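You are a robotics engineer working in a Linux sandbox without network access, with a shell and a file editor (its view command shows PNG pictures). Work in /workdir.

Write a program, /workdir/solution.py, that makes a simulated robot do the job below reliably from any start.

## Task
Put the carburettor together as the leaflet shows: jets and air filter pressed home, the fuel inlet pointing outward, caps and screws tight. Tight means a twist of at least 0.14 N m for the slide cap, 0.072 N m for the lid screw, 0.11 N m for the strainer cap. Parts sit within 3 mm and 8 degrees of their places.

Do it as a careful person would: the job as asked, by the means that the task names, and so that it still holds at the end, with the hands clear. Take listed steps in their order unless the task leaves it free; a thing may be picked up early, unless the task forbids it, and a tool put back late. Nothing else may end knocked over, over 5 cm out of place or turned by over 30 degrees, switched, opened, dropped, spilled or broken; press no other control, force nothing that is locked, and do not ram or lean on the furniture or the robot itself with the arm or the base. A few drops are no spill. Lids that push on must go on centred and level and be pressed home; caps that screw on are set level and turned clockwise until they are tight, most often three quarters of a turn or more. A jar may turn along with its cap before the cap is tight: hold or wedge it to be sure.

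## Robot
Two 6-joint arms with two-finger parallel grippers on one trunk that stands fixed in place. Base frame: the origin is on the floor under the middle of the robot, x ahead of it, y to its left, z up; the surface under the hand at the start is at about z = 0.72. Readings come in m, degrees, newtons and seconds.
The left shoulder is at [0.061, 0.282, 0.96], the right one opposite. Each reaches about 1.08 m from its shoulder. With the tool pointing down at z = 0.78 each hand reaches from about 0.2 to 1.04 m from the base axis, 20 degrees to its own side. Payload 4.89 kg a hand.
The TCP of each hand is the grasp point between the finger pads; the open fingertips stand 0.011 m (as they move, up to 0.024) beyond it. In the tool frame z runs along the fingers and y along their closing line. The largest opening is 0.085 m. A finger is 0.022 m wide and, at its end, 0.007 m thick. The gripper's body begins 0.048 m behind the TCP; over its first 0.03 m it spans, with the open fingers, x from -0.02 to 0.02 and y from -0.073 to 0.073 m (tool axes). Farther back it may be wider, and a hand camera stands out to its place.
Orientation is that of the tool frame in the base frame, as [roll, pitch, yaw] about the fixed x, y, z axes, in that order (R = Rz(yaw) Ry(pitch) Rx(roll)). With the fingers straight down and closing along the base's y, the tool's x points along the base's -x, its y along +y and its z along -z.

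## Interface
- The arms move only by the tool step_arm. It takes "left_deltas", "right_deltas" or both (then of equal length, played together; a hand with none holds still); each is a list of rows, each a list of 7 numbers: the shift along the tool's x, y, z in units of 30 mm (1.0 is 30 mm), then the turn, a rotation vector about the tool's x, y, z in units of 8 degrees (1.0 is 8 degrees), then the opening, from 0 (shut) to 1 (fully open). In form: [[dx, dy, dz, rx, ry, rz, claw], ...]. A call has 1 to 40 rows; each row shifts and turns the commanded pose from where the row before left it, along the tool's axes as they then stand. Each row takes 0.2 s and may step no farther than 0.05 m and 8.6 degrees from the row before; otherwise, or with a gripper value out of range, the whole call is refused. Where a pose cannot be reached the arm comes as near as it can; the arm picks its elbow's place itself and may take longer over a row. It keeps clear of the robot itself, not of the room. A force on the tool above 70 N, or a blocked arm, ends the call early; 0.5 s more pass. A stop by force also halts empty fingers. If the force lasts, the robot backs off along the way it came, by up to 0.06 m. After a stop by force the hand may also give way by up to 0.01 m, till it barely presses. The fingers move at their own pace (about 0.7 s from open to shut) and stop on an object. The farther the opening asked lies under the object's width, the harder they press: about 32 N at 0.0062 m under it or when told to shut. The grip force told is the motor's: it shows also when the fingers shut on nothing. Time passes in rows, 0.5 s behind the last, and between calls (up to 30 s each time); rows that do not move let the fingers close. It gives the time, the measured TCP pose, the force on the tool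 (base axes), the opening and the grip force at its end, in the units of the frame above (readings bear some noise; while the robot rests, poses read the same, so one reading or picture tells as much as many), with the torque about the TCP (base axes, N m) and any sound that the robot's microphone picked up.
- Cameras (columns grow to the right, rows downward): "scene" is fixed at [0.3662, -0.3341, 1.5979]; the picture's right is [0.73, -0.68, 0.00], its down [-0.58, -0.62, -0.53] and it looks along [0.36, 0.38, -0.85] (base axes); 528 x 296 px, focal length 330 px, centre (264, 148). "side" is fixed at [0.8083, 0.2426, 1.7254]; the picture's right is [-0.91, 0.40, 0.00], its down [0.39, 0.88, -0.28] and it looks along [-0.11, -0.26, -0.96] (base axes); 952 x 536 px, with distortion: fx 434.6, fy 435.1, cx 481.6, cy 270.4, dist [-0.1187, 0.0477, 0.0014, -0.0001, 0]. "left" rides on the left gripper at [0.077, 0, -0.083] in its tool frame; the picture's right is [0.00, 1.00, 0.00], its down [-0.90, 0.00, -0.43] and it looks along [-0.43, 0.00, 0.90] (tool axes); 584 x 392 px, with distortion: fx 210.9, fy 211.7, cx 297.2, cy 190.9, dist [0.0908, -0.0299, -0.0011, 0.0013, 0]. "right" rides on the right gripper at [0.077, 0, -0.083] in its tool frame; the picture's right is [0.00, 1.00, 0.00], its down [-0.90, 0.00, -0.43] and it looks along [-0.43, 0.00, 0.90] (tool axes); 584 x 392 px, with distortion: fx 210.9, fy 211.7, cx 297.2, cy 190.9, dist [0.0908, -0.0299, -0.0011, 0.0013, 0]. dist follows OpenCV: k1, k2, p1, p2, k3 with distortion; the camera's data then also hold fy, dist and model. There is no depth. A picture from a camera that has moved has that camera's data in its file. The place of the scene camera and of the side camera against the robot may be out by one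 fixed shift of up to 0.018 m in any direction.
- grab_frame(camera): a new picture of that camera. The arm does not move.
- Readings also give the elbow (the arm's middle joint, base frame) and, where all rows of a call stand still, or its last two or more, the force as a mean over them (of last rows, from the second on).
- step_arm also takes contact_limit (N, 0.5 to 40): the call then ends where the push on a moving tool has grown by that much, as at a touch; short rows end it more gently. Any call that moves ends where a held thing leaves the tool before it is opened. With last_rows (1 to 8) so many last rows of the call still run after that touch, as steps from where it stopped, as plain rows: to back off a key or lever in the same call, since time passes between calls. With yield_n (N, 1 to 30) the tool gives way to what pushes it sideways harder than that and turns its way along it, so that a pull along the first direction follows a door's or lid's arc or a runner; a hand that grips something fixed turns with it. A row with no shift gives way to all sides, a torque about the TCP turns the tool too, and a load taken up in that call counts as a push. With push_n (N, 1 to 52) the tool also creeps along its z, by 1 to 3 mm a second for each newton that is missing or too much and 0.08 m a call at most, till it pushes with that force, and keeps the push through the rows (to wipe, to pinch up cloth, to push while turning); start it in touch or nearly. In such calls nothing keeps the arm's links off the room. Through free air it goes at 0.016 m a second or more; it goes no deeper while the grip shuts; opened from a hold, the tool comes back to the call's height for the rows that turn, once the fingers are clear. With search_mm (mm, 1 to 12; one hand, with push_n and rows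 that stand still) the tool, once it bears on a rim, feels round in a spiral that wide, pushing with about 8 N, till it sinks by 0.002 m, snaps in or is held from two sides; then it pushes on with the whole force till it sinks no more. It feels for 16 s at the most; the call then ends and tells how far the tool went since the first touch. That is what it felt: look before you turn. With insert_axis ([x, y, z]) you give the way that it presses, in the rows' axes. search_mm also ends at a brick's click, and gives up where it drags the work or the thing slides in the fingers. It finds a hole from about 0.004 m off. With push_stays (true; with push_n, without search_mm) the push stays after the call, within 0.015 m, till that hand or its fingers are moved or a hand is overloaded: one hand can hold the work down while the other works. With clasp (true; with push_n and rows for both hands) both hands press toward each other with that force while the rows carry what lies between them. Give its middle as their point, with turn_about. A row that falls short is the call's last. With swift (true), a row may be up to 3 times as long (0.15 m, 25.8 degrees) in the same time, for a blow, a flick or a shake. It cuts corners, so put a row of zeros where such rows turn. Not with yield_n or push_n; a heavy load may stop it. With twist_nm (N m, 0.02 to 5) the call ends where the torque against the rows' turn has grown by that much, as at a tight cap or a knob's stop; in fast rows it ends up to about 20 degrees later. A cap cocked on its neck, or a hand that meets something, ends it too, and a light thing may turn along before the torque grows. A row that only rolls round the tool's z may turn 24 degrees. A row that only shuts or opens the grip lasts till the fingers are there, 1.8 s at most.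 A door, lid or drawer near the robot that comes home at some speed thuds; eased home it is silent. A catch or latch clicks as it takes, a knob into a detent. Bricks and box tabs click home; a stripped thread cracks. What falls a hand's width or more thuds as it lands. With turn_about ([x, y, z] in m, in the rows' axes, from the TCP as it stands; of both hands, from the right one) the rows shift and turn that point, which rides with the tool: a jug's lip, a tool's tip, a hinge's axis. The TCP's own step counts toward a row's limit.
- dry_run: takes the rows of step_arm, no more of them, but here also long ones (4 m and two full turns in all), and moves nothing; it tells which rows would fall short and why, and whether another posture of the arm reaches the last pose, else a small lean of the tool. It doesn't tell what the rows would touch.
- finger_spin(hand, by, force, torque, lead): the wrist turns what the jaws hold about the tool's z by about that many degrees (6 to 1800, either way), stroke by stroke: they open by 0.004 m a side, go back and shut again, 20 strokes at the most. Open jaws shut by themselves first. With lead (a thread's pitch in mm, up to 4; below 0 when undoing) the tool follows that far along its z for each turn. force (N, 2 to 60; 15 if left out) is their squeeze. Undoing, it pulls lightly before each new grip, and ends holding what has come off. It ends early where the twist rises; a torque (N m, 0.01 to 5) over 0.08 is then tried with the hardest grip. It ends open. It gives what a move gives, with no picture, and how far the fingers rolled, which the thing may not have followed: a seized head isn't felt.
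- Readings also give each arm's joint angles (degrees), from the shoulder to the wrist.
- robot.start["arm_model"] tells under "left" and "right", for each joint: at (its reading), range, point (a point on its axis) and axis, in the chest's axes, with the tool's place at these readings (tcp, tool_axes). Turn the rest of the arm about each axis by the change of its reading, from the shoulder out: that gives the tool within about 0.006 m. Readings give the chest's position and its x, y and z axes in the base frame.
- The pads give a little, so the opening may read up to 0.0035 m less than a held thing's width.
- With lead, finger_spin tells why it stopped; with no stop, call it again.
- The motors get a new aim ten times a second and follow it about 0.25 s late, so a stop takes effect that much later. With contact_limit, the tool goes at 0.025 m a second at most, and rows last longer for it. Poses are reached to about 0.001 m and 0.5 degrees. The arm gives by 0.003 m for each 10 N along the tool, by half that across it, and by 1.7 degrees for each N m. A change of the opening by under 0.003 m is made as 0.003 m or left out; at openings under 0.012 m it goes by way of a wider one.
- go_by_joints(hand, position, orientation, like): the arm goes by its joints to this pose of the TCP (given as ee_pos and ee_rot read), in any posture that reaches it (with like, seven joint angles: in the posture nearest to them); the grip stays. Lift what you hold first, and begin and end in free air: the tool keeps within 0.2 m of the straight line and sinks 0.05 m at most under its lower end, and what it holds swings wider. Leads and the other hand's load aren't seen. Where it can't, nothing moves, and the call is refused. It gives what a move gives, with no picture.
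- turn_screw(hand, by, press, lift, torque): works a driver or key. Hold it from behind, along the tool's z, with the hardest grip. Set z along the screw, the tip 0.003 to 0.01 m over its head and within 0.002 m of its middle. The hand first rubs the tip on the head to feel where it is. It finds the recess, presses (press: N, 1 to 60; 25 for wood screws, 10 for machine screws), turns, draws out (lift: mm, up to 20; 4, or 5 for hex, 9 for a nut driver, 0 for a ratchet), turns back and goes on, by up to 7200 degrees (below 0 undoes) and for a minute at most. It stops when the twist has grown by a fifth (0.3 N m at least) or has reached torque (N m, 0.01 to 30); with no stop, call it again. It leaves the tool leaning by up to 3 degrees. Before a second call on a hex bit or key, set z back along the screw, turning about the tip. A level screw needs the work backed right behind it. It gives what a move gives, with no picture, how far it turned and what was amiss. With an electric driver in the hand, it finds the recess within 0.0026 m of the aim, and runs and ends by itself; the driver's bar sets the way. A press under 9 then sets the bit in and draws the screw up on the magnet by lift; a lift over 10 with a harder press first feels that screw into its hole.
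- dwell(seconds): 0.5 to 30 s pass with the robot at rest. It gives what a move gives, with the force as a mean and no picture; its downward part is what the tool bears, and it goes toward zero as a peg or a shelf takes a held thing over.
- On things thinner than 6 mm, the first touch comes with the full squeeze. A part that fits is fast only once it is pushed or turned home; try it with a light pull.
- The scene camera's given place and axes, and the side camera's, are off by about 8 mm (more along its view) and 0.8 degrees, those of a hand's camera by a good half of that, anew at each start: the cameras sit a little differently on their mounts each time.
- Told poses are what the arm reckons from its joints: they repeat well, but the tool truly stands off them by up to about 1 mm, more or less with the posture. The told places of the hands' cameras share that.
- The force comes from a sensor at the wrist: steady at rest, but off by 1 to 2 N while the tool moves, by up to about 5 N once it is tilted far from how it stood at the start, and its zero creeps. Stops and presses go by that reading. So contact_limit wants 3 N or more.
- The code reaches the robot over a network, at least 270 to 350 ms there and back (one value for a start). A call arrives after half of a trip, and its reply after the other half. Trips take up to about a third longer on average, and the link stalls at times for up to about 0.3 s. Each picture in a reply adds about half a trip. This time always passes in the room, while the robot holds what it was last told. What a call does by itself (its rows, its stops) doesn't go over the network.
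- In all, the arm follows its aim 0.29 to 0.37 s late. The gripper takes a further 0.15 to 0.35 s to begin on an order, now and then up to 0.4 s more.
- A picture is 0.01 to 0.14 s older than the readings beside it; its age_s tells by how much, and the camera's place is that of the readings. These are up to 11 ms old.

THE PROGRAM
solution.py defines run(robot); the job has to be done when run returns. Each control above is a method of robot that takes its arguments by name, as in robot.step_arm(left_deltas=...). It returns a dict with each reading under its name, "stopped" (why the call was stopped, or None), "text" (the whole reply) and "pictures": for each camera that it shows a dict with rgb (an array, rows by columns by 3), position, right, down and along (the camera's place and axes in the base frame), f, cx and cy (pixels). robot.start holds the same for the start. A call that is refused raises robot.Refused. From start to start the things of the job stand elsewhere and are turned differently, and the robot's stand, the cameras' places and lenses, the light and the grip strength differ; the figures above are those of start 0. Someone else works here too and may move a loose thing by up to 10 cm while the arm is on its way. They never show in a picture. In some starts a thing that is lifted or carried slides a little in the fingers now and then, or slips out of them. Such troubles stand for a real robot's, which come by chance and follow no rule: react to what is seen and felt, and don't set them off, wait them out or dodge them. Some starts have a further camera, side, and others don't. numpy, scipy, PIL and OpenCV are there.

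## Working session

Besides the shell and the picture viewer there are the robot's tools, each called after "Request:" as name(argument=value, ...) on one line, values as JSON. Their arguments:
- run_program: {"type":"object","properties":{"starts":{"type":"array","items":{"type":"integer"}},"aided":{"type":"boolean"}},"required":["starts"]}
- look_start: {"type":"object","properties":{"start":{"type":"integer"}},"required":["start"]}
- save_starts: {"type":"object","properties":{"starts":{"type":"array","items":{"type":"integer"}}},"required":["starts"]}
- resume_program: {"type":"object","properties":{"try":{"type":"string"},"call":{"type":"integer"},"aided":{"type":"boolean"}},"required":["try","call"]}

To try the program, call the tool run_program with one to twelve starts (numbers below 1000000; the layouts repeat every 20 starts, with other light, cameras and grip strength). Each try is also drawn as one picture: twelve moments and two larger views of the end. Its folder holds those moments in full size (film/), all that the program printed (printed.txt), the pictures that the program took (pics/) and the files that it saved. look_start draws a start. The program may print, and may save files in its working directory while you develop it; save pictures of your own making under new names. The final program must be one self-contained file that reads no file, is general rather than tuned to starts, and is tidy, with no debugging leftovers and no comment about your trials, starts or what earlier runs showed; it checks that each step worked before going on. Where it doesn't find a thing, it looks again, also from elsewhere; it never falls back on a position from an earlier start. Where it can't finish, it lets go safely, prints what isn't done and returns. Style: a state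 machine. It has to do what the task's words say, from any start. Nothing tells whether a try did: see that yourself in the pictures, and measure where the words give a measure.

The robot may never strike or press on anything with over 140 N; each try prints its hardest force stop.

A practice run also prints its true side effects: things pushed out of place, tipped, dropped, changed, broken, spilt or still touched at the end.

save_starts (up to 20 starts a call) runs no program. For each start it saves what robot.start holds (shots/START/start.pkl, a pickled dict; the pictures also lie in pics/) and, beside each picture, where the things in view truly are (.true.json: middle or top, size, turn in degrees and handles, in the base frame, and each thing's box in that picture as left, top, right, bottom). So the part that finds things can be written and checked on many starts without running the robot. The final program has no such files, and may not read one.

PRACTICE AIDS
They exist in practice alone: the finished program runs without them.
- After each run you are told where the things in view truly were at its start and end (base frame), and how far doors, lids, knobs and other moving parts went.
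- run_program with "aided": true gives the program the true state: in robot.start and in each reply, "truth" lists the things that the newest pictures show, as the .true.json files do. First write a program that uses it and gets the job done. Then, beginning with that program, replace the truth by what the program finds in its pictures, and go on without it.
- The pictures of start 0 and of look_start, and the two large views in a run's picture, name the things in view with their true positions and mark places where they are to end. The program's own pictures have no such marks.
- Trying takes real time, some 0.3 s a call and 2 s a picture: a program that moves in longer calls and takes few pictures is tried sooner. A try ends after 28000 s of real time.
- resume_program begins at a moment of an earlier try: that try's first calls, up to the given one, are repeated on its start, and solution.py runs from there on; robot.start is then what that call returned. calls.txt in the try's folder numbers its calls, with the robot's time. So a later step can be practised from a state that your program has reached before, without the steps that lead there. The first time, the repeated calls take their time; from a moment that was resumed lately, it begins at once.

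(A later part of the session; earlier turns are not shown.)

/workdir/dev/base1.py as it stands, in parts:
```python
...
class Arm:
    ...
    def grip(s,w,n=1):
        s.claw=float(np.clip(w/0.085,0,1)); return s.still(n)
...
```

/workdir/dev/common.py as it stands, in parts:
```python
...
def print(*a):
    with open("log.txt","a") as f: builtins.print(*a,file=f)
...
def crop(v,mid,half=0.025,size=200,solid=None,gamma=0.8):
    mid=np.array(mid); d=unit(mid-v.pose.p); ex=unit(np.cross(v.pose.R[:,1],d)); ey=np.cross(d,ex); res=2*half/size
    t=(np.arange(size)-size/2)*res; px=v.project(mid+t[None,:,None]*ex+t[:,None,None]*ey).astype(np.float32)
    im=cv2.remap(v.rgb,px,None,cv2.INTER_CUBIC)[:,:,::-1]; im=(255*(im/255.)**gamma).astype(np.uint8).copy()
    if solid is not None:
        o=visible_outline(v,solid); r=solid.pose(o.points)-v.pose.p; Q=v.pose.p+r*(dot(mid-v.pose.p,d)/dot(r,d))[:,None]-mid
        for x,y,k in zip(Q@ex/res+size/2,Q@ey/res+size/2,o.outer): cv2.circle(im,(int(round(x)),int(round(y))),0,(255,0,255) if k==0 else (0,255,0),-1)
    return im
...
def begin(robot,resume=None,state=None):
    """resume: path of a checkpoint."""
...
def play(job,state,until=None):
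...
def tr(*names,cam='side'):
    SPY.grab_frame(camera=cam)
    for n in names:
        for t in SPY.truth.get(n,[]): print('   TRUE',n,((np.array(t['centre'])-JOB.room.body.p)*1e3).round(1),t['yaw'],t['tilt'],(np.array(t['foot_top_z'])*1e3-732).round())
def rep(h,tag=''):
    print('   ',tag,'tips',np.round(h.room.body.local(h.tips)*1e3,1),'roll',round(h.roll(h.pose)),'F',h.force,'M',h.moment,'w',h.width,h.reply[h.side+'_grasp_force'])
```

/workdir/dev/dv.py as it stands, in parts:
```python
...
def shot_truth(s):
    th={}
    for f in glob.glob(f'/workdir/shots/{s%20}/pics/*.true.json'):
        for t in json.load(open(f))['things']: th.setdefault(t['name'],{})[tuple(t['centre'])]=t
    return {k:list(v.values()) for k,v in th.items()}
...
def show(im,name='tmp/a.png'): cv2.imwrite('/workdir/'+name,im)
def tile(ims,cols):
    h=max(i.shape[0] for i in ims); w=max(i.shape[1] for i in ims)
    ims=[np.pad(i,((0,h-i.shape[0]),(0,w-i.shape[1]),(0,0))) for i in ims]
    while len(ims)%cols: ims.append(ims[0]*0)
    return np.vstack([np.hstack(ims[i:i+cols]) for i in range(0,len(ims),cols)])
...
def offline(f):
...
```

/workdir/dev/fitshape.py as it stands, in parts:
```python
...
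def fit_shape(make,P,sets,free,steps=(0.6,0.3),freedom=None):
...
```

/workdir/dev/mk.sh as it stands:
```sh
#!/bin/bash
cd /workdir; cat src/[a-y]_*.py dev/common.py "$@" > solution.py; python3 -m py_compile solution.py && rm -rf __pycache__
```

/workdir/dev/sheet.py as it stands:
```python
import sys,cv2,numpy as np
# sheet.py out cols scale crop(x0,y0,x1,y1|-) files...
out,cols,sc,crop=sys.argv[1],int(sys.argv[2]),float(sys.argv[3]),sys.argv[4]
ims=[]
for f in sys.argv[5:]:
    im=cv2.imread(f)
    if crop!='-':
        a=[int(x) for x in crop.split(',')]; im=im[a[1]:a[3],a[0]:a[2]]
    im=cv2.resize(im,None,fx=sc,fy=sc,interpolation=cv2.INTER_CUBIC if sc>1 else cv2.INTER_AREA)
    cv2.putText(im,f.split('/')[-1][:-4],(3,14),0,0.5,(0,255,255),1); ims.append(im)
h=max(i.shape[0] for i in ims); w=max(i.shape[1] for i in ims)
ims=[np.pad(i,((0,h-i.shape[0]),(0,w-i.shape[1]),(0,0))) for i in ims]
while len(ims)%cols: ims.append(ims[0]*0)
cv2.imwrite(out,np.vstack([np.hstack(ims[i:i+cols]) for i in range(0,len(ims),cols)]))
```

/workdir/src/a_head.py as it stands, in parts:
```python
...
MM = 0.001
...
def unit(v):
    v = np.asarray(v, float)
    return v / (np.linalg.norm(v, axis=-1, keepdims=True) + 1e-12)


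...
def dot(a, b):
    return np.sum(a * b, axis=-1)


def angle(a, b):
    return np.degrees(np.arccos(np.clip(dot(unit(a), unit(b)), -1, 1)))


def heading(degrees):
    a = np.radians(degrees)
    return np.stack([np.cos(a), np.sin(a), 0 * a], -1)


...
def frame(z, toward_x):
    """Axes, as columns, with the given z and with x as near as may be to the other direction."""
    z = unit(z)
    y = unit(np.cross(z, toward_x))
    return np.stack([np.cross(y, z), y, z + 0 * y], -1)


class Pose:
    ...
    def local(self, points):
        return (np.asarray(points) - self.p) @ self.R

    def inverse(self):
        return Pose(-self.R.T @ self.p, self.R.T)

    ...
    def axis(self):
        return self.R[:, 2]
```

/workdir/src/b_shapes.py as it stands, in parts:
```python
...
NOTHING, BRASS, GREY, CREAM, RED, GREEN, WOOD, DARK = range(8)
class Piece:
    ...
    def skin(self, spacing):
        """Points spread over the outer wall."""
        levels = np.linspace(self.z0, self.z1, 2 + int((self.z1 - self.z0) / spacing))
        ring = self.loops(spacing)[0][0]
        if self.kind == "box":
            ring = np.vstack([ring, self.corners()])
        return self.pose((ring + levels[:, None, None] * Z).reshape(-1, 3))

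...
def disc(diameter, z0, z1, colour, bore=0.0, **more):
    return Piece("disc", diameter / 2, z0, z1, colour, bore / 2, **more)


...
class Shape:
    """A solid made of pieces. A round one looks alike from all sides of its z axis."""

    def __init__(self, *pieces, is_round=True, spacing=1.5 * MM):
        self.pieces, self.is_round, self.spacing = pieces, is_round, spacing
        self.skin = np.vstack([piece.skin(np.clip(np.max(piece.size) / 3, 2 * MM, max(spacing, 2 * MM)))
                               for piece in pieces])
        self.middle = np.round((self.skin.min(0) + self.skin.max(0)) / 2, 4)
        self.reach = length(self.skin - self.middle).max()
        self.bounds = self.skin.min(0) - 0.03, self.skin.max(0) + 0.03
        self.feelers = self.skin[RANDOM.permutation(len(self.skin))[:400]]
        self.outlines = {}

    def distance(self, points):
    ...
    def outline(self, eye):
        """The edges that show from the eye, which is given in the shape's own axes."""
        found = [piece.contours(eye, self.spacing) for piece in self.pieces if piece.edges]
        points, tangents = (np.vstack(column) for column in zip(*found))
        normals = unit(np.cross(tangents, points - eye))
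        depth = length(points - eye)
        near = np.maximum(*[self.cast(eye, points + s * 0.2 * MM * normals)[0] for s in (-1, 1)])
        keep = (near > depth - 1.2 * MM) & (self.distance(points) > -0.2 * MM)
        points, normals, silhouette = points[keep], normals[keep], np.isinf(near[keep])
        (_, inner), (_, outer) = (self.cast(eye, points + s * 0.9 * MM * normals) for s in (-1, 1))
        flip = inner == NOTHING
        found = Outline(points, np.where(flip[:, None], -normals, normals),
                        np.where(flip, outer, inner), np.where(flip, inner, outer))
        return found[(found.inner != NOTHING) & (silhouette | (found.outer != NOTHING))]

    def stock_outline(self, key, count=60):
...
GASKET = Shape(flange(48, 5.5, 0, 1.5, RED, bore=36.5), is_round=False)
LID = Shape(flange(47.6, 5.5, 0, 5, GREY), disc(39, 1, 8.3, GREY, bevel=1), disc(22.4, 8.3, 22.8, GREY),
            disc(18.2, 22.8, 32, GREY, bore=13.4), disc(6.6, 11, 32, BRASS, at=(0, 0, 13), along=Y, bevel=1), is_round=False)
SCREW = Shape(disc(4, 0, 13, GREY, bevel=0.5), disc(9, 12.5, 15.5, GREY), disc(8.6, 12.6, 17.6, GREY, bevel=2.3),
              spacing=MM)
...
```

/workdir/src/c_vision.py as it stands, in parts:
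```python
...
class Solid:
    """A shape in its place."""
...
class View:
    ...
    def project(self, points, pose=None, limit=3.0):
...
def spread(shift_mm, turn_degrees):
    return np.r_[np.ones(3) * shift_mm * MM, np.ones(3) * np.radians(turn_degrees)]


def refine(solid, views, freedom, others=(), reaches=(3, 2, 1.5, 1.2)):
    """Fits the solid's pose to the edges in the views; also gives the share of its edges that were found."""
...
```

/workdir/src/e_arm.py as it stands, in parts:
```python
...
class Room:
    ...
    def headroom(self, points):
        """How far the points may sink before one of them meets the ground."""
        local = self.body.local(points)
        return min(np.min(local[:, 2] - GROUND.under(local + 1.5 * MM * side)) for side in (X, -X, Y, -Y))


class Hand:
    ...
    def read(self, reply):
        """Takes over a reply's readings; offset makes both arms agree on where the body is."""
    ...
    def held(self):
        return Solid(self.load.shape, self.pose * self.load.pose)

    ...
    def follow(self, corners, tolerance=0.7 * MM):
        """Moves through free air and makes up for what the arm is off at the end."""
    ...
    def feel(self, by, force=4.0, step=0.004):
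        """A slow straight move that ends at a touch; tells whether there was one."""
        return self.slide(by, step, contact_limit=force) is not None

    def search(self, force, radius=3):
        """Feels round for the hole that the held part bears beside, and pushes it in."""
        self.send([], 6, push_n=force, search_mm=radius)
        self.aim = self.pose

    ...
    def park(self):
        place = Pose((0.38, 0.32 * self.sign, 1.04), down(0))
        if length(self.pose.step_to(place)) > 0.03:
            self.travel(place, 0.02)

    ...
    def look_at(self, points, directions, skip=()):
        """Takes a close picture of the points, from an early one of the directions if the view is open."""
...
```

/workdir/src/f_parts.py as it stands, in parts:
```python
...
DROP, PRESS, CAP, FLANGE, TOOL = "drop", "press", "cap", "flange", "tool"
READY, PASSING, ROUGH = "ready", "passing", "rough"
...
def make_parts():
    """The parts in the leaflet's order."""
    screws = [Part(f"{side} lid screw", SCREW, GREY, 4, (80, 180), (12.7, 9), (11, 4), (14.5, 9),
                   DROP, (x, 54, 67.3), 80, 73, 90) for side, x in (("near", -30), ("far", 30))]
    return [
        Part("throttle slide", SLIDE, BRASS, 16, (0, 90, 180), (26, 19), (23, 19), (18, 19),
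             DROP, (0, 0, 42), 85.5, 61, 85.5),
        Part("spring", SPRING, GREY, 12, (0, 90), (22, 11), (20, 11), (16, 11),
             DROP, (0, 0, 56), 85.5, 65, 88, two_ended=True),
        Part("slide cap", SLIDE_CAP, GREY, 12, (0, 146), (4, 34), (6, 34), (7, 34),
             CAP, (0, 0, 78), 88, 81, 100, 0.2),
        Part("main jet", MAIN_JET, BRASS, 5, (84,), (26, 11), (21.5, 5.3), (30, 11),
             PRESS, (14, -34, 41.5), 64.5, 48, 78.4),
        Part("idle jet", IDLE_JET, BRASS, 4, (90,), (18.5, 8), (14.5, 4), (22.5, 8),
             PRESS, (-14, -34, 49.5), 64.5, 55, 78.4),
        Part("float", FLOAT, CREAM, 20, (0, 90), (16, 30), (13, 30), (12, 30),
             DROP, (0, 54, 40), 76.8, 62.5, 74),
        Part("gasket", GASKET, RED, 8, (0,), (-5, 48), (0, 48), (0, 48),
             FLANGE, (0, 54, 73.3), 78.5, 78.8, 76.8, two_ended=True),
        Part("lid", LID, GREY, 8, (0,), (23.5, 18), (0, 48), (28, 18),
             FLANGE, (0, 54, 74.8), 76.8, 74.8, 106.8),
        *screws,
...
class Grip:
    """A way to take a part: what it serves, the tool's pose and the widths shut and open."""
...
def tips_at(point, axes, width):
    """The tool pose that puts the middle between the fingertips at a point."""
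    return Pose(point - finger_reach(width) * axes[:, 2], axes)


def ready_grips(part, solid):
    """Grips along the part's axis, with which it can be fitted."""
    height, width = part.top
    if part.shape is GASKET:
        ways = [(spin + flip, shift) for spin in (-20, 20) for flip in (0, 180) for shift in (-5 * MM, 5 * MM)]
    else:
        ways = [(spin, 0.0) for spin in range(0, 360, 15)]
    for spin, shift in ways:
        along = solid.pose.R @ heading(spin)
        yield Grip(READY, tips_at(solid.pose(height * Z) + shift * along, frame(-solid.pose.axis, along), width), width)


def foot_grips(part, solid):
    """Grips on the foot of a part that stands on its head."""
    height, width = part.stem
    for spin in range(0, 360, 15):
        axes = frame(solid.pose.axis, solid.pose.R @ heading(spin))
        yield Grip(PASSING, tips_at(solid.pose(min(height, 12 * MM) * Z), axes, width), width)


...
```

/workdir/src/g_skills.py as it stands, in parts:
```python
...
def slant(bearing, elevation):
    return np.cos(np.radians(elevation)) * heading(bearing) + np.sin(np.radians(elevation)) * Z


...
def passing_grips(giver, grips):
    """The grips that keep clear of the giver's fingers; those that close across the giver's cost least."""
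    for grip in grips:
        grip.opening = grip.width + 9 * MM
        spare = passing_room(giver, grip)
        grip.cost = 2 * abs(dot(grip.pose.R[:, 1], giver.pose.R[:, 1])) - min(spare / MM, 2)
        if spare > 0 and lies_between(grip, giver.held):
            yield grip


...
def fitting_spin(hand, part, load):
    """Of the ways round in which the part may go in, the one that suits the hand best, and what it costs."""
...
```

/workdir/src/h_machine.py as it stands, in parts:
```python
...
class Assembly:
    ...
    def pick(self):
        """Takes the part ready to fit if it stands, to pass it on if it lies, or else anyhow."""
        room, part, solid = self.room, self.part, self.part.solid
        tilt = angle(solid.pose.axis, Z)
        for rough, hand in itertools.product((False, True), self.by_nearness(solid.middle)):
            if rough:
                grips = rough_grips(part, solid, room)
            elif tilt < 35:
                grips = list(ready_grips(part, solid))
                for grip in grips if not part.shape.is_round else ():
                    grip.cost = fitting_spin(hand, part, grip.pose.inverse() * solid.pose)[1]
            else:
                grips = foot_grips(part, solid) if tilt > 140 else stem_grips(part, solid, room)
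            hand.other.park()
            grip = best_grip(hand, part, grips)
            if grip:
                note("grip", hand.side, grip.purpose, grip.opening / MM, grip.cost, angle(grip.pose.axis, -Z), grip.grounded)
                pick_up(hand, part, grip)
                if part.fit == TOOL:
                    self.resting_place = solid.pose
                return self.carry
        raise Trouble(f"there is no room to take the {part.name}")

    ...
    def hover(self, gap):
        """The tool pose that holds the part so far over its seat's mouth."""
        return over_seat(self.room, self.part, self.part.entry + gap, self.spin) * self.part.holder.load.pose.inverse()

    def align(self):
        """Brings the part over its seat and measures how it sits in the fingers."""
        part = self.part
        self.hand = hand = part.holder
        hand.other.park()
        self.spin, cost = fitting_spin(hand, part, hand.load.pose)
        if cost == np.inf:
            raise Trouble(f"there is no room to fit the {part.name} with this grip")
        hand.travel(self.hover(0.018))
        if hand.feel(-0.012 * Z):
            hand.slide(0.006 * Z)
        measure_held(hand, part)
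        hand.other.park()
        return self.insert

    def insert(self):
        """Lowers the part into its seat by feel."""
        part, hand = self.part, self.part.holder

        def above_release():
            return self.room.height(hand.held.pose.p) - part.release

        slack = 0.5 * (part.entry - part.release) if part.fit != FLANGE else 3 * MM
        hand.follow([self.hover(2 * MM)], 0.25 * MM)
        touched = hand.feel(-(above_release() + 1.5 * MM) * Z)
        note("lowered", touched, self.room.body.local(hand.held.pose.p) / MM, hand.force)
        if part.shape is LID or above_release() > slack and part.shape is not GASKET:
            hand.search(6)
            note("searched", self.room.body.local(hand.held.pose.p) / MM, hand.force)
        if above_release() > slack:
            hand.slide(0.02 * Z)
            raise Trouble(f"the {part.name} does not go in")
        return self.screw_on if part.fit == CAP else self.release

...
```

View /workdir/tmp/a.png

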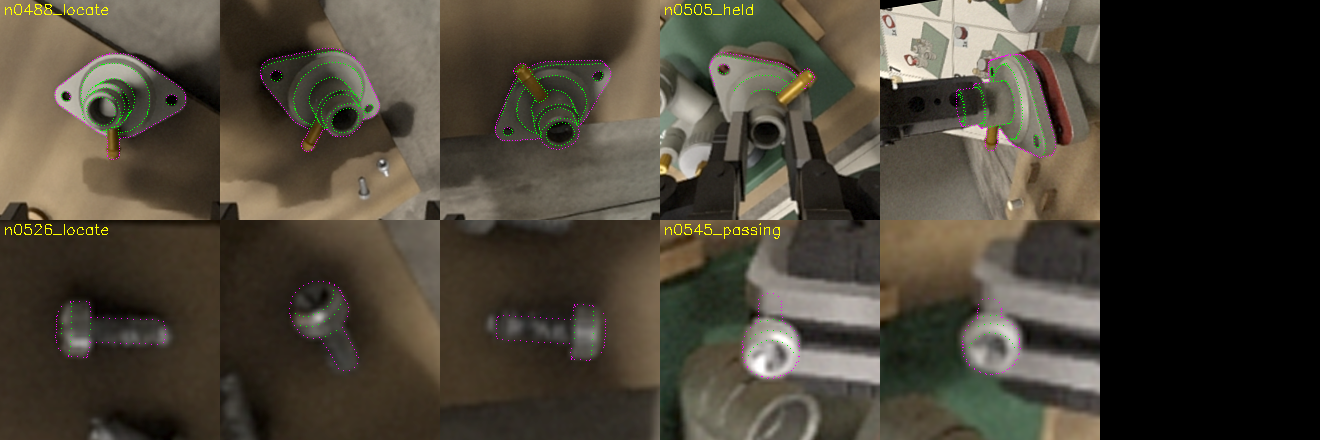

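```bash
cd /workdir && python3 - <<'EOF'
s=open('/workdir/src/f_parts.py').read()
i=s.index("def ready_grips("); j=s.index("def foot_grips(")
s=s[:i]+'''def ready_grips(part, solid):
    """Grips along the part's axis, with which it can be fitted; the deeper, the better."""
    height, width = part.top
    if part.shape is GASKET:
        ways = itertools.product((-20, 20, 160, 200), (-5 * MM, 5 * MM), [0])
    else:
        ways = itertools.product(range(0, 360, 90 if part.fit == TOOL else 15), [0], (0, 0.15, 0.3))
    for spin, shift, shallower in ways:
        along = solid.pose.R @ heading(spin)
        point = solid.pose((height + shallower * (part.shape.skin[:, 2].max() - height)) * Z) + shift * along
        yield Grip(READY, tips_at(point, frame(-solid.pose.axis, along), width), width, 7 * shallower)


'''+s[j:]
s=s.replace("(12.7, 9), (11, 4), (14.5, 9)","(12.5, 9), (9, 4), (14.5, 9)")
s=s.replace("(18.5, 8), (14.5, 4), (22.5, 8)","(18.5, 8), (13.5, 4), (22.5, 8)")
s=s.replace("(26, 11), (21.5, 5.3), (30, 11)","(26, 11), (20.5, 5.3), (30, 11)")
open('/workdir/src/f_parts.py','w').write(s)
s=open('/workdir/src/g_skills.py').read()
s=s.replace("grip.cost = 2 * abs(dot(grip.pose.R[:, 1], giver.pose.R[:, 1])) - min(spare / MM, 2)","grip.cost += 2 * abs(dot(grip.pose.R[:, 1], giver.pose.R[:, 1])) - min(spare / MM, 2)")
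open('/workdir/src/g_skills.py','w').write(s)
s=open('/workdir/src/h_machine.py').read()
s=s.replace("grip.cost = fitting_spin(hand, part, grip.pose.inverse() * solid.pose)[1]","grip.cost += fitting_spin(hand, part, grip.pose.inverse() * solid.pose)[1]")
open('/workdir/src/h_machine.py','w').write(s)
EOF
cat > dev/e10.py <<'EOF'
def run(robot):
    job,st=begin(robot,'/workdir/runs/026_start7/c0526.pkl')
    play(job,st,until=lambda j,s: s=='insert')
    part=job.part; h=part.holder; room=job.room
    h.follow([job.hover(2*MM)],0.25*MM)
    print(h.feel(-0.014*Z)); rep(h); print(room.body.local(h.held.pose.p)*1e3); tr('lid screw')
    h.search(6); rep(h); print(room.body.local(h.held.pose.p)*1e3); tr('lid screw')
    play(job,None)
    h.other.look_at(h.held.skin[::20],[slant(b,30) for b in (180,150,210)])
EOF
dev/mk.sh dev/e10.py
```

```text
(no output)
```

Request:
resume_program(try="026_start7", call=526, aided=true)

```text
start 7: the program ran to its end; ended at 1361 s after 49 calls; force stops 0; side effects: cb screw1 is still touched; picture: runs/027_start7/film.png
truly, at the start (base frame, m): throttle slide middle [0.751, -0.034, 0.75], turned 150.0 degrees; slide spring middle [0.739, 0.048, 0.748], turned -102.0 degrees; float middle [0.669, 0.238, 0.749], turned -136.0 degrees; lid gasket middle [0.69, 0.325, 0.745], turned -90.0 degrees; chamber lid middle [0.612, 0.466, 0.748], turned 121.0 degrees; fuel strainer middle [0.721, 0.405, 0.742], turned 147.0 degrees; slide cap middle [0.726, -0.185, 0.743], turned 61.0 degrees; main jet middle [0.619, -0.086, 0.737], turned -62.0 degrees; idle jet middle [0.752, -0.104, 0.736], turned 23.0 degrees; air filter middle [0.64, -0.213, 0.753], turned -15.0 degrees; lid screw middle [0.701, 0.451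, 0.735], turned 104.0 degrees; lid screw middle [0.697, 0.473, 0.735], turned 51.0 degrees; strainer cap middle [0.56, 0.25, 0.741], turned -24.0 degrees; carburettor body middle [0.64, 0.1, 0.775], turned -90.0 degrees; carburettor board middle [0.625, 0.1, 0.739], turned -90.0 degrees; leaflet middle [0.881, 0.147, 0.853], turned -90.0 degrees
truly, at the end (base frame, m): lid gasket middle [0.64, 0.154, 0.807], turned -90.0 degrees; chamber lid middle [0.64, 0.158, 0.823], turned -90.0 degrees; fuel strainer middle [0.721, 0.405, 0.742], turned 147.0 degrees; slide cap middle [0.64, 0.1, 0.821], turned 64.0 degrees; main jet middle [0.654, 0.066, 0.793], turned -161.0 degrees; idle jet middle [0.626, 0.066, 0.797], turned -166.0 degrees; air filter middle [0.64, -0.213, 0.753], turned -15.0 degrees; lid screw middle [0.701, 0.451, 0.735], turned 104.0 degrees; lid screw middle [0.61, 0.154, 0.812], turned 109.0 degrees; strainer cap middle [0.56, 0.25, 0.741], turned -24.0 degrees; carburettor body middle [0.64, 0.1, 0.775], turned -90.0 degrees; carburettor board middle [0.625, 0.1, 0.739], turned -90.0 degrees; leaflet middle [0.881, 0.147, 0.853], turned -90.0 degrees; cross screwdriver middle [0.53, -0.135, 0.747], turned -90.0 degrees
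```

```bash
cd /workdir && d=$(ls -d runs/* | tail -1); cat $d/log.txt | cut -c1-260; python3 dev/sheet.py tmp/a.png 2 1 - $d/n*.png $(ls $d/pics/*.png | tail -1)
```

```text
526 pick near lid screw  t=0 real=0
   526: grip left passing 9.00 1.72 0.00 True 
   532: pre-grasp 0.70 0.53 
   533: approach True -0.97 
537 carry near lid screw  t=1258 real=9
537 hand_over near lid screw  t=1258 real=9
   546: passing 2 0.77 [-1.5  2.1  0.6]mm [-2.4  0.3  0.2]deg  | err [-0.6 -0.2  0.3] tilt 38/40
   552: taker False [-0.55 -0.49  0.62] 
557 align near lid screw  t=1309 real=31
   564: held 2 0.68 [ 0.1 -0.3 -0.7]mm [-0.1 -0.2 -0. ]deg  | err [-0.8 -1.1  1. ] tilt 0/1
END 565 insert real=44
True
     tips [-29.6  54.7  88.4] roll -7 F [-0.5 -0.4  1.1] M [ 0.05 -0.05  0.06] w 0.0087 28.8
[-29.4497  54.4758  75.1354]
   TRUE lid screw [ 61.1 350.6   3.4] 104.0 80 [-4. 11.]
   TRUE lid screw [-28.9  54.6  83.4] 109.0 1 [74. 92.]
      [572 step_arm] the right tool went since the first touch: [-0.0008, -0.001, -0.0027] | stopped in row 6 (right hand): it sank and bears again, or is held from two sides; the commanded pose is now the measured one
     tips [-30.5  53.4  85.8] roll -7 F [-0.2 -0.6  1.2] M [0.03 0.04 0.06] w 0.0087 28.9
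[-30.346   53.1322  72.5363]
   TRUE lid screw [ 61.1 350.6   3.4] 104.0 80 [-4. 11.]
   TRUE lid screw [-29.9  53.6  80.4] 109.0 0 [71. 89.]
END 573 None real=57
```

View /workdir/tmp/a.png

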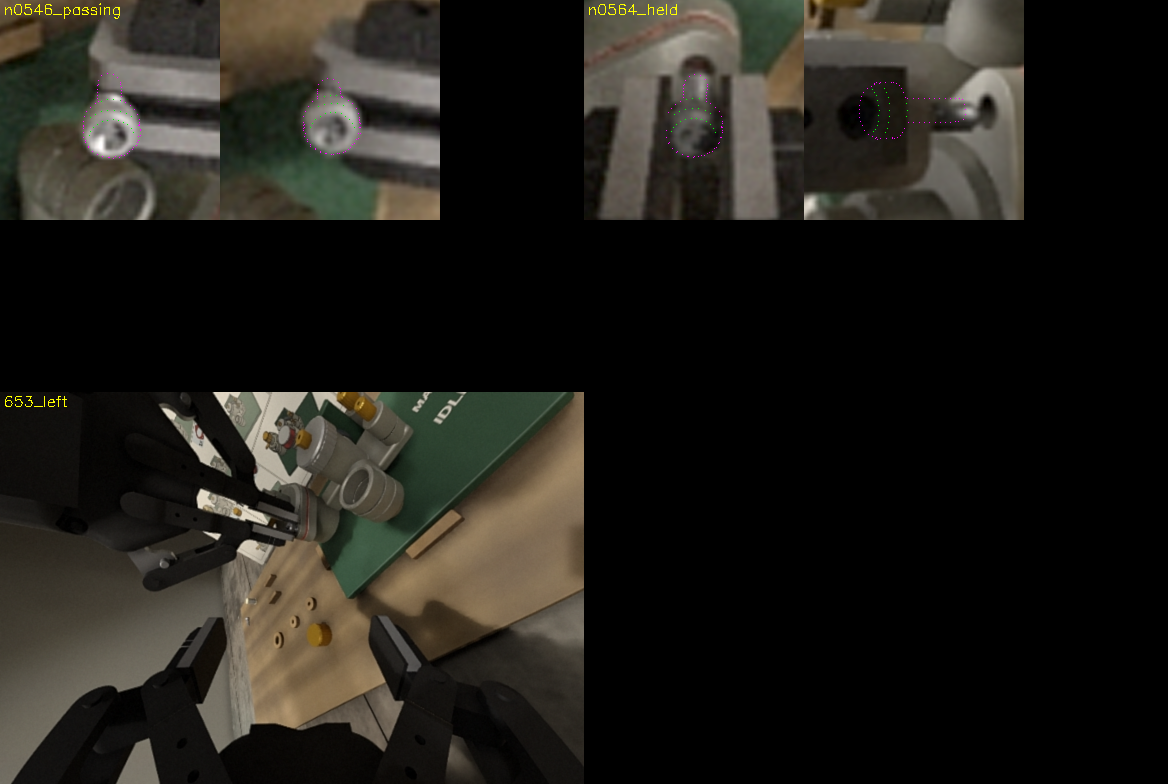

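```bash
cd /workdir && python3 - <<'EOF'
s=open('/workdir/src/f_parts.py').read()
s=s.replace("DROP, (x, 54, 67.3), 80, 73, 90)","DROP, (x, 54, 71), 80, 70, 88.6)")
open('/workdir/src/f_parts.py','w').write(s)
s=open('/workdir/src/h_machine.py').read()
s=s.replace("if part.shape is LID or above_release() > slack and part.shape is not GASKET:","if part.shape is LID or touched and part.shape is not GASKET:")
s=s.replace('''        self.hand = hand = part.holder
        hand.other.park()
''','''        self.hand = hand = part.holder
        hand.other.park()
        if part.fit == TOOL:
            screw = next(screw for screw in self.room.parts if screw.shape is SCREW)
            part.seat, part.entry, part.release = screw.seat, screw.crown, screw.crown
''')
open('/workdir/src/h_machine.py','w').write(s)
EOF
cat > dev/e10.py <<'EOF'
def run(robot):
    job,st=begin(robot,'/workdir/runs/027_start7/c0565.pkl')
    play(job,st,until=lambda j,s: j.part.fit==TOOL and s in('insert','survey'))
EOF
dev/mk.sh dev/e10.py
```

```text
(no output)
```

Request:
resume_program(try="027_start7", call=565, aided=true)

```text
start 7: the program ran to its end; ended at 1539 s after 76 calls; force stops 0; side effects: none; picture: runs/028_start7/film.png
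truly, at the start (base frame, m): throttle slide middle [0.751, -0.034, 0.75], turned 150.0 degrees; slide spring middle [0.739, 0.048, 0.748], turned -102.0 degrees; float middle [0.669, 0.238, 0.749], turned -136.0 degrees; lid gasket middle [0.69, 0.325, 0.745], turned -90.0 degrees; chamber lid middle [0.612, 0.466, 0.748], turned 121.0 degrees; fuel strainer middle [0.721, 0.405, 0.742], turned 147.0 degrees; slide cap middle [0.726, -0.185, 0.743], turned 61.0 degrees; main jet middle [0.619, -0.086, 0.737], turned -62.0 degrees; idle jet middle [0.752, -0.104, 0.736], turned 23.0 degrees; air filter middle [0.64, -0.213, 0.753], turned -15.0 degrees; lid screw middle [0.701, 0.451, 0.735], turned 104.0 degrees; lid screw middle [0.697, 0.473, 0.735], turned 51.0 degrees; strainer cap middle [0.56, 0.25, 0.741], turned -24.0 degrees; carburettor body middle [0.64, 0.1, 0.775], turned -90.0 degrees; carburettor board middle [0.625, 0.1, 0.739], turned -90.0 degrees; leaflet middle [0.881, 0.147, 0.853], turned -90.0 degrees
truly, at the end (base frame, m): lid gasket middle [0.64, 0.155, 0.807], turned -91.0 degrees; chamber lid middle [0.64, 0.159, 0.823], turned -91.0 degrees; fuel strainer middle [0.721, 0.405, 0.742], turned 147.0 degrees; slide cap middle [0.64, 0.1, 0.821], turned 64.0 degrees; main jet middle [0.654, 0.066, 0.793], turned -161.0 degrees; idle jet middle [0.626, 0.066, 0.797], turned -166.0 degrees; air filter middle [0.64, -0.213, 0.753], turned -15.0 degrees; lid screw middle [0.67, 0.154, 0.812], turned 93.0 degrees; lid screw middle [0.61, 0.154, 0.812], turned 108.0 degrees; strainer cap middle [0.56, 0.25, 0.741], turned -24.0 degrees; cross screwdriver middle [0.53, -0.135, 0.747], turned -90.0 degrees; carburettor board middle [0.625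, 0.1, 0.739], turned -90.0 degrees; carburettor body middle [0.64, 0.1, 0.775], turned -90.0 degrees; leaflet middle [0.881, 0.147, 0.853], turned -90.0 degrees
```

```bash
cd /workdir && d=$(ls -d runs/* | tail -1); cat $d/log.txt | cut -c1-200 | grep -v '^stopped'; python3 dev/sheet.py tmp/a.png 2 1 - $d/n*.png
```

```text
565 insert near lid screw  t=0 real=0
   570: lowered True [-30.85  54.78  75.14] [-0.2 -0.6  1.1] 
      [571 step_arm] the right tool went since the first touch: [0.0002, -0.0015, -0.0027] | stopped in row 6 (right hand): it sank and bears again, or is held from two sides; the commanded pose is no
   571: searched [-30.24  53.29  72.24] [0.2 0.6 1.2] 
571 release near lid screw  t=1351 real=13
573 press_home near lid screw  t=1355 real=14
   576: press 0.43 0.43 [-0.8  0.   0.9] .0], [0.0, 1.0, 0.0], [0.0, 0.0, 1.0]]
   TRUE lid screw [ 61.1 350.6   3.4] 104.0 80 [-4. 11.]
   TRUE lid screw [-29.9  53.6  80.4] 108.0 0 [71. 89.]
578 choose near lid screw  t=1364 real=18
578 locate far lid screw  t=1364 real=18
   586: locate 3 0.28 0.66 0.42  | err [ 0.9  0.9 -0.3] tilt 80/80
586 pick far lid screw  t=1389 real=28
   586: grip left passing 16.00 2.01 0.00 True 
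   589: pre-grasp 0.78 0.33 
   590: approach True -0.97 
594 carry far lid screw  t=1406 real=37
594 hand_over far lid screw  t=1406 real=37
   600: passing 2 0.78 [-1.2  0.8  2.3]mm [-1.6  0.2  0. ]deg  | err [-0.   0.5  0. ] tilt 39/37
   606: taker False [-0.66  0.01  0.83] 
611 align far lid screw  t=1455 real=61
   620: held 2 0.69 [ 0.4 -0.3  0. ]mm [-0.7 -0.4  0. ]deg  | err [-0.9  0.2  0.8] tilt 1/2
621 insert far lid screw  t=1490 real=80
   626: lowered True [30.18 53.68 72.8 ] [-0.6 -0.1  1.6] 
      [627 step_arm] the right tool went since the first touch: [-0.0001, -0.0002, -0.0001] | stopped in row 6 (right hand): it sank and bears again, or is held from two sides; the commanded pose is n
   627: searched [30.29 53.75 72.8 ] [0.1 0.7 0.8] 
627 release far lid screw  t=1503 real=89
629 press_home far lid screw  t=1507 real=90
   632: press 0.43 0.43 [ 0.1 -1.2  0.7] .0], [0.0, 1.0, 0.0], [0.0, 0.0, 1.0]]
   TRUE lid screw [30.1 53.6 80.4] 93.0 0 [71. 89.]
   TRUE lid screw [-29.9  53.6  80.4] 108.0 0 [71. 89.]
634 choose far lid screw  t=1515 real=94
634 locate screwdriver  t=1515 real=94
   641: locate failed 0.15  | err [ 0.   2.3 -2.8] tilt 86/0
END 641 survey real=105
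```

View /workdir/tmp/a.png

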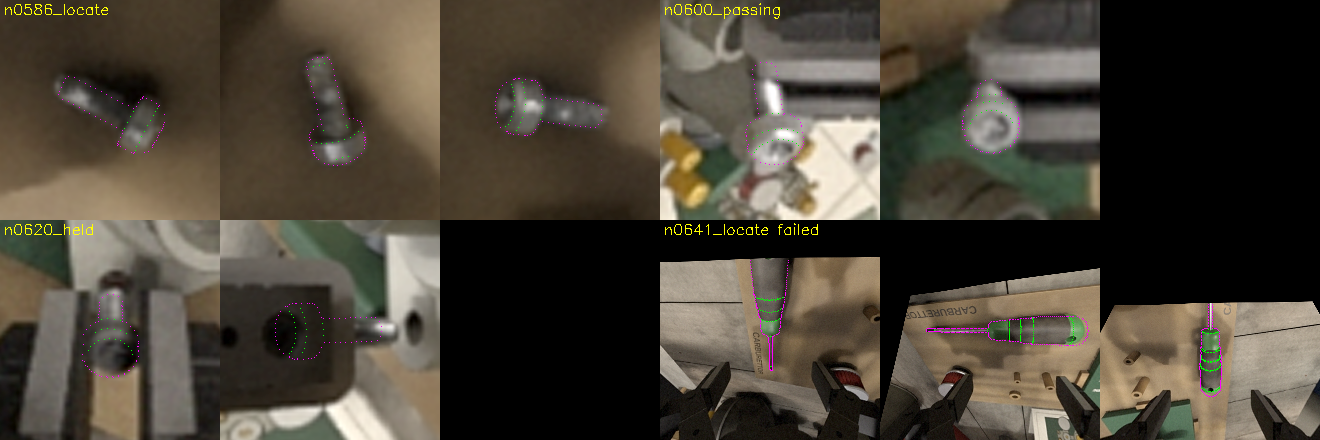

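```bash
cd /workdir && cat > tmp/t.py <<'EOF'
exec(open('/workdir/dev/dv.py').read())
job,views,seen=offline('028_start7/n0641_locate failed'); room=job.room
print(shot_truth(7)['cross screwdriver'])
ims=[]
for v in views:
    # rectify on the plane through the axis facing the camera
    c=np.array([0.53,-0.135,0.7475]); ax=np.array([0,1.,0]); d=unit(c-v.pose.p); n=unit(np.cross(ax,d))
    t=(np.arange(1320)-660)/6*MM; u=(np.arange(330)-165)/6*MM
    px=v.project(c+t[None,:,None]*ax+u[:,None,None]*n).astype(np.float32)
    im=cv2.remap(v.rgb,px,None,cv2.INTER_CUBIC)[:,:,::-1]; im=(255*(im/255.)**0.7).astype(np.uint8).copy()
    for k in range(0,210,10): x=660+(k-102)*6; cv2.line(im,(x,0),(x,12),(0,255,255),1); cv2.putText(im,str(k),(x-10,26),0,0.4,(0,255,255),1)
    for k in range(-20,21,5): y=165+k*6; cv2.line(im,(1305,y),(1320,y),(0,255,255),1)
    ims.append(im); print(room.body.local(v.pose.p))
show(np.vstack(ims))
EOF
python3 tmp/t.py
```

```text
Traceback (most recent call last):
  File "/workdir/tmp/t.py", line 3, in <module>
    print(shot_truth(7)['cross screwdriver'])
          ~~~~~~~~~~~~~^^^^^^^^^^^^^^^^^^^^^
KeyError: 'cross screwdriver'
```

View /workdir/tmp/a.png

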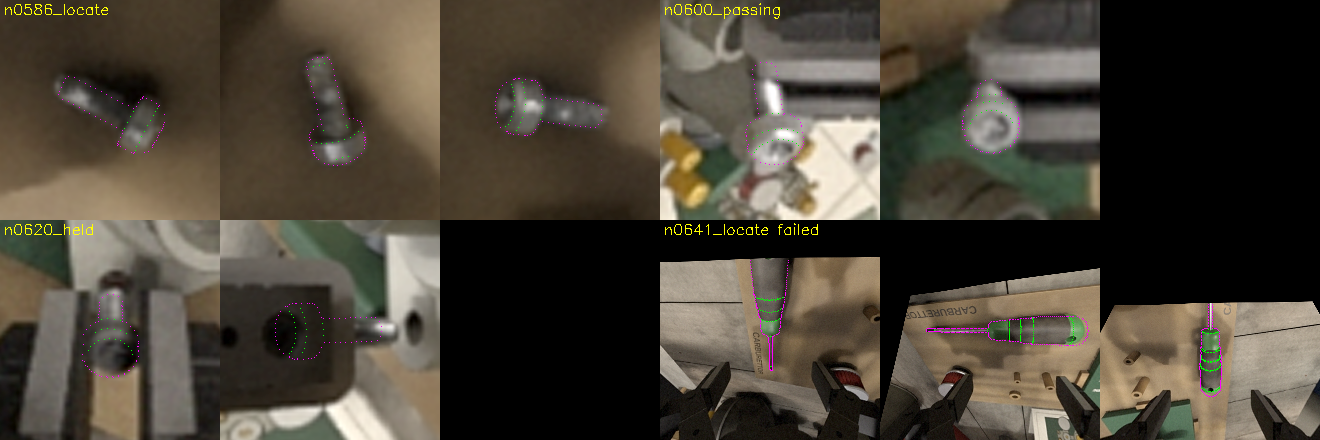

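```bash
cd /workdir && sed -i "s/^print(shot_truth(7).*/print([shot_truth(s).get('cross screwdriver') for s in (0,2)])/" tmp/t.py && python3 tmp/t.py
```

```text
[[{'name': 'cross screwdriver', 'centre': [0.63, -0.185, 0.747], 'size': [0.204, 0.034, 0.031], 'yaw': -90.0, 'tilt': 0, 'foot_top_z': [0.732, 0.763], 'handles': [[0.63, -0.129, 0.747]], 'box': [-20, 83, 43, 110]}], [{'name': 'cross screwdriver', 'centre': [0.63, -0.185, 0.747], 'size': [0.204, 0.034, 0.031], 'yaw': -90.0, 'tilt': 0, 'foot_top_z': [0.732, 0.763], 'handles': [[0.63, -0.129, 0.747]], 'box': [-19, 78, -8, 101]}]]
[-0.0856 -0.1405  0.127 ]
[-0.1815 -0.2052  0.1278]
[-0.0938 -0.279   0.1286]
```

View /workdir/tmp/a.png

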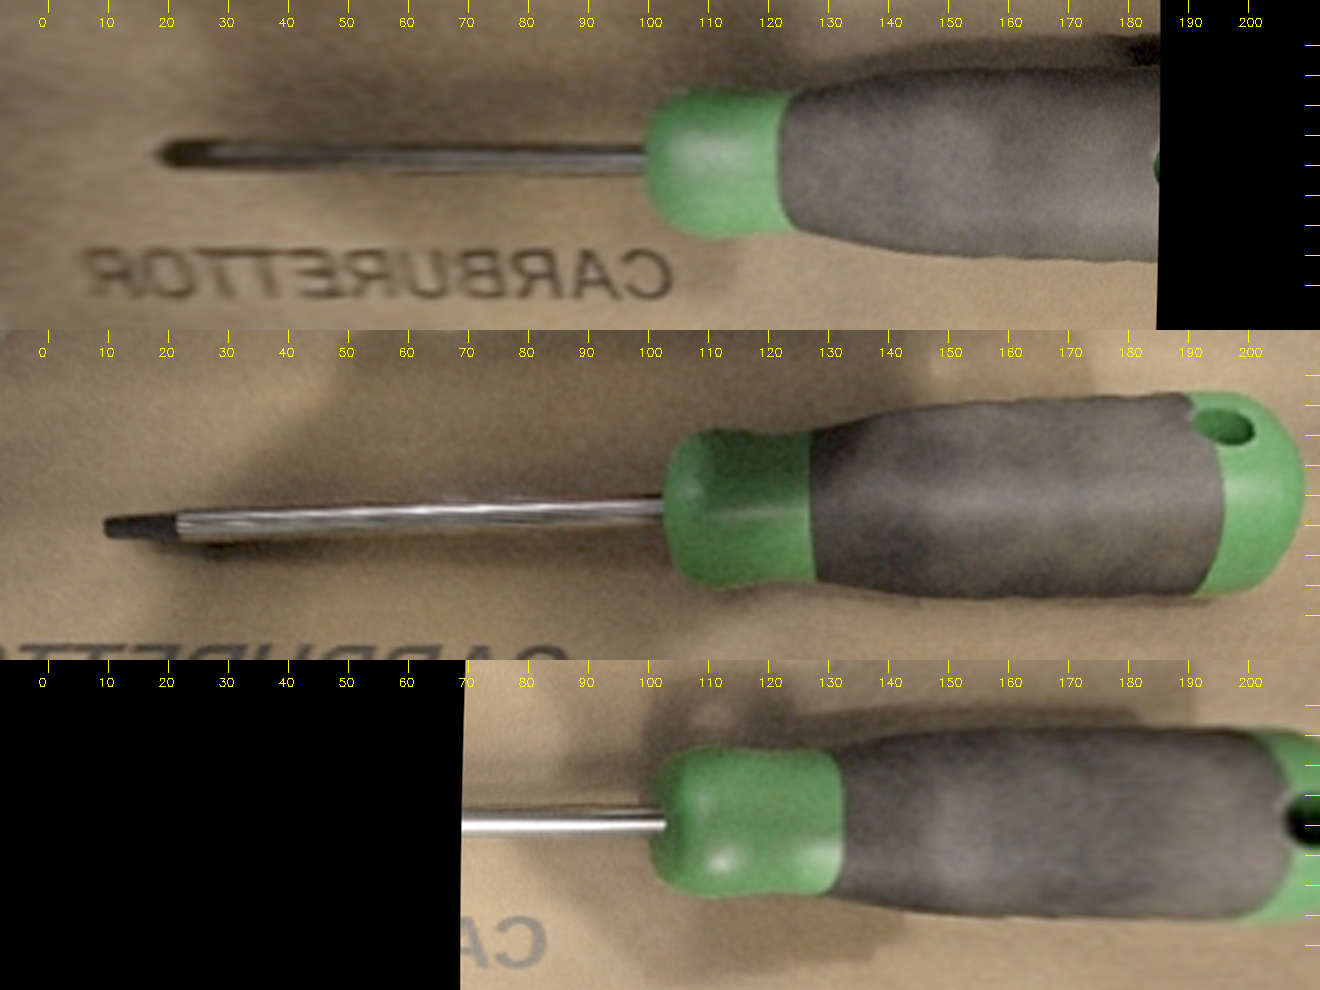

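```bash
cd /workdir && python3 - <<'EOF'
s=open('/workdir/src/b_shapes.py').read()
s=s.replace('''    """A solid made of pieces. A round one looks alike from all sides of its z axis."""

    def __init__(self, *pieces, is_round=True, spacing=1.5 * MM):
        self.pieces, self.is_round, self.spacing = pieces, is_round, spacing
''','''    """A solid made of pieces. A round one looks alike from all sides of its z axis; a smooth one has no creases."""

    def __init__(self, *pieces, is_round=True, is_smooth=False, spacing=1.5 * MM):
        self.pieces, self.is_round, self.is_smooth, self.spacing = pieces, is_round, is_smooth, spacing
''')
s=s.replace('''        return found[(found.inner != NOTHING) & (silhouette | (found.outer != NOTHING))]''','''        return found[(found.inner != NOTHING) & (silhouette | (found.outer != NOTHING))
                     & ~(self.is_smooth & (found.inner == found.outer))]''')
open('/workdir/src/b_shapes.py','w').write(s)
EOF
cat > tmp/t.py <<'EOF'
exec(open('/workdir/dev/dv.py').read()); exec(open('/workdir/dev/fitshape.py').read())
job,views,seen=offline('028_start7/n0641_locate failed'); room=job.room
def make(tip,tl,sh,c0,cd,cb,c1,d1,d2,d3,d4,g,eb,L):
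    return Shape(disc(tip, 0, tl, DARK, bevel=1), disc(sh, tl, c0+1, GREY), disc(cd, c0, c1, GREEN, bevel=cb), disc(cd-1, c0+10, c1, GREEN),
       disc(d1, c1, 134, DARK), disc(d2, 134, 143, DARK), disc(d3, 143, 165, DARK), disc(d4, 165, g, DARK), disc(d4-0.2, 170, L, GREEN, bevel=eb), is_smooth=True,spacing=3*MM)
P=dict(tip=4,tl=13,sh=5,c0=100,cd=25,cb=7,c1=124,d1=26,d2=29,d3=31,d4=32,g=188,eb=13,L=204)
sh=make(**P); s,share=refine(Solid(sh,seen.pose),views,spread(3,3),(),(5,4,3,3,2,2)); print(share)
P,poses=fit_shape(make,P,[(views,s.pose,[])],list(P),(1,1,0.5,0.5),spread(2,2))
sh=make(**P); p=poses[0]; print(angle(p.axis,Z),room.body.local(p([[0,0,0],[0,0,.102],[0,0,.204]]))*1e3, room.headroom(p(sh.skin)))
show(tile([crop(v,p(sh.middle),0.115,640,Solid(sh,p),0.65) for v in views],3))
sets=[]
for f in ('028_start7/n0586_locate','026_start7/n0526_locate','028_start7/n0620_held','027_start7/n0564_held','028_start7/n0600_passing'):
    job,views,seen=offline(f); sets.append((views,seen.pose,[job.part.holder.fingers] if job.part.holder else []))
def make(d,z0,b0,D,h0,h1,D2,h2,b):
    return Shape(disc(d, z0, 13.5, GREY, bevel=b0), disc(D, h0, h1, GREY), disc(D2, h0+0.1, h2, GREY, bevel=b), spacing=MM)
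P=dict(d=4,z0=-0.5,b0=1,D=9,h0=12.5,h1=15.5,D2=8.6,h2=17.6,b=2.3)
P,poses=fit_shape(make,P,sets,list(P),(0.4,0.4,0.2))
sh=make(**P)
show(tile([crop(v,p(sh.middle),0.014,300,Solid(sh,p),0.65) for (vs,_,s),p in zip(sets,poses) for v in vs],6),'tmp/b.png')
EOF
time python3 tmp/t.py
```

```text
0.5842490842490843
share [np.float64(0.63)] 202.7
{'tip': 5, 'tl': 13, 'sh': 4, 'c0': 99, 'cd': 26, 'cb': 7, 'c1': 124, 'd1': 25, 'd2': 29, 'd3': 32, 'd4': 32, 'g': 191, 'eb': 16, 'L': 204} 225.9
share [np.float64(0.61)] 229.8
{'tip': 4, 'tl': 13, 'sh': 4, 'c0': 99, 'cd': 26, 'cb': 7, 'c1': 124, 'd1': 25, 'd2': 29, 'd3': 32, 'd4': 32, 'g': 191, 'eb': 16, 'L': 204} 230.6
share [np.float64(0.62)] 231.3
{'tip': 4, 'tl': 13, 'sh': 4, 'c0': 99, 'cd': 26, 'cb': 7, 'c1': 124, 'd1': 25, 'd2': 29, 'd3': 32, 'd4': 32, 'g': 191, 'eb': 16, 'L': 204} 231.3
share [np.float64(0.62)] 231.1
{'tip': 4, 'tl': 13, 'sh': 4, 'c0': 99, 'cd': 26, 'cb': 7, 'c1': 124, 'd1': 25, 'd2': 29, 'd3': 32, 'd4': 32, 'g': 191, 'eb': 16, 'L': 204} 231.1
86.70024168941922 [[-111.8199 -332.9882    5.9747]
 [-110.8168 -231.1624   11.8481]
 [-109.8138 -129.3366   17.7214]] -0.0017148281946803403
share [np.float64(0.71), np.float64(0.63), np.float64(0.71), np.float64(0.64), np.float64(0.78)] 313.5
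{'d': 4.8, 'z0': -1.7, 'b0': -0.2, 'D': 9, 'h0': 12.5, 'h1': 15.5, 'D2': 8.6, 'h2': 17.2, 'b': 1.5} 340.9
share [np.float64(0.65), np.float64(0.55), np.float64(0.69), np.float64(0.55), np.float64(0.72)] 342.4
{'d': 4.4, 'z0': -1.7, 'b0': -0.2, 'D': 8.6, 'h0': 12.5, 'h1': 16.3, 'D2': 8.6, 'h2': 17.2, 'b': 1.5} 365.1
share [np.float64(0.65), np.float64(0.65), np.float64(0.66), np.float64(0.57), np.float64(0.65)] 371.7
{'d': 4.2, 'z0': -1.5, 'b0': -0.2, 'D': 8.6, 'h0': 12.5, 'h1': 16.5, 'D2': 8.8, 'h2': 17.2, 'b': 1.3} 375.3
real	0m38.873s
user	0m35.730s
sys	0m0.309s
```

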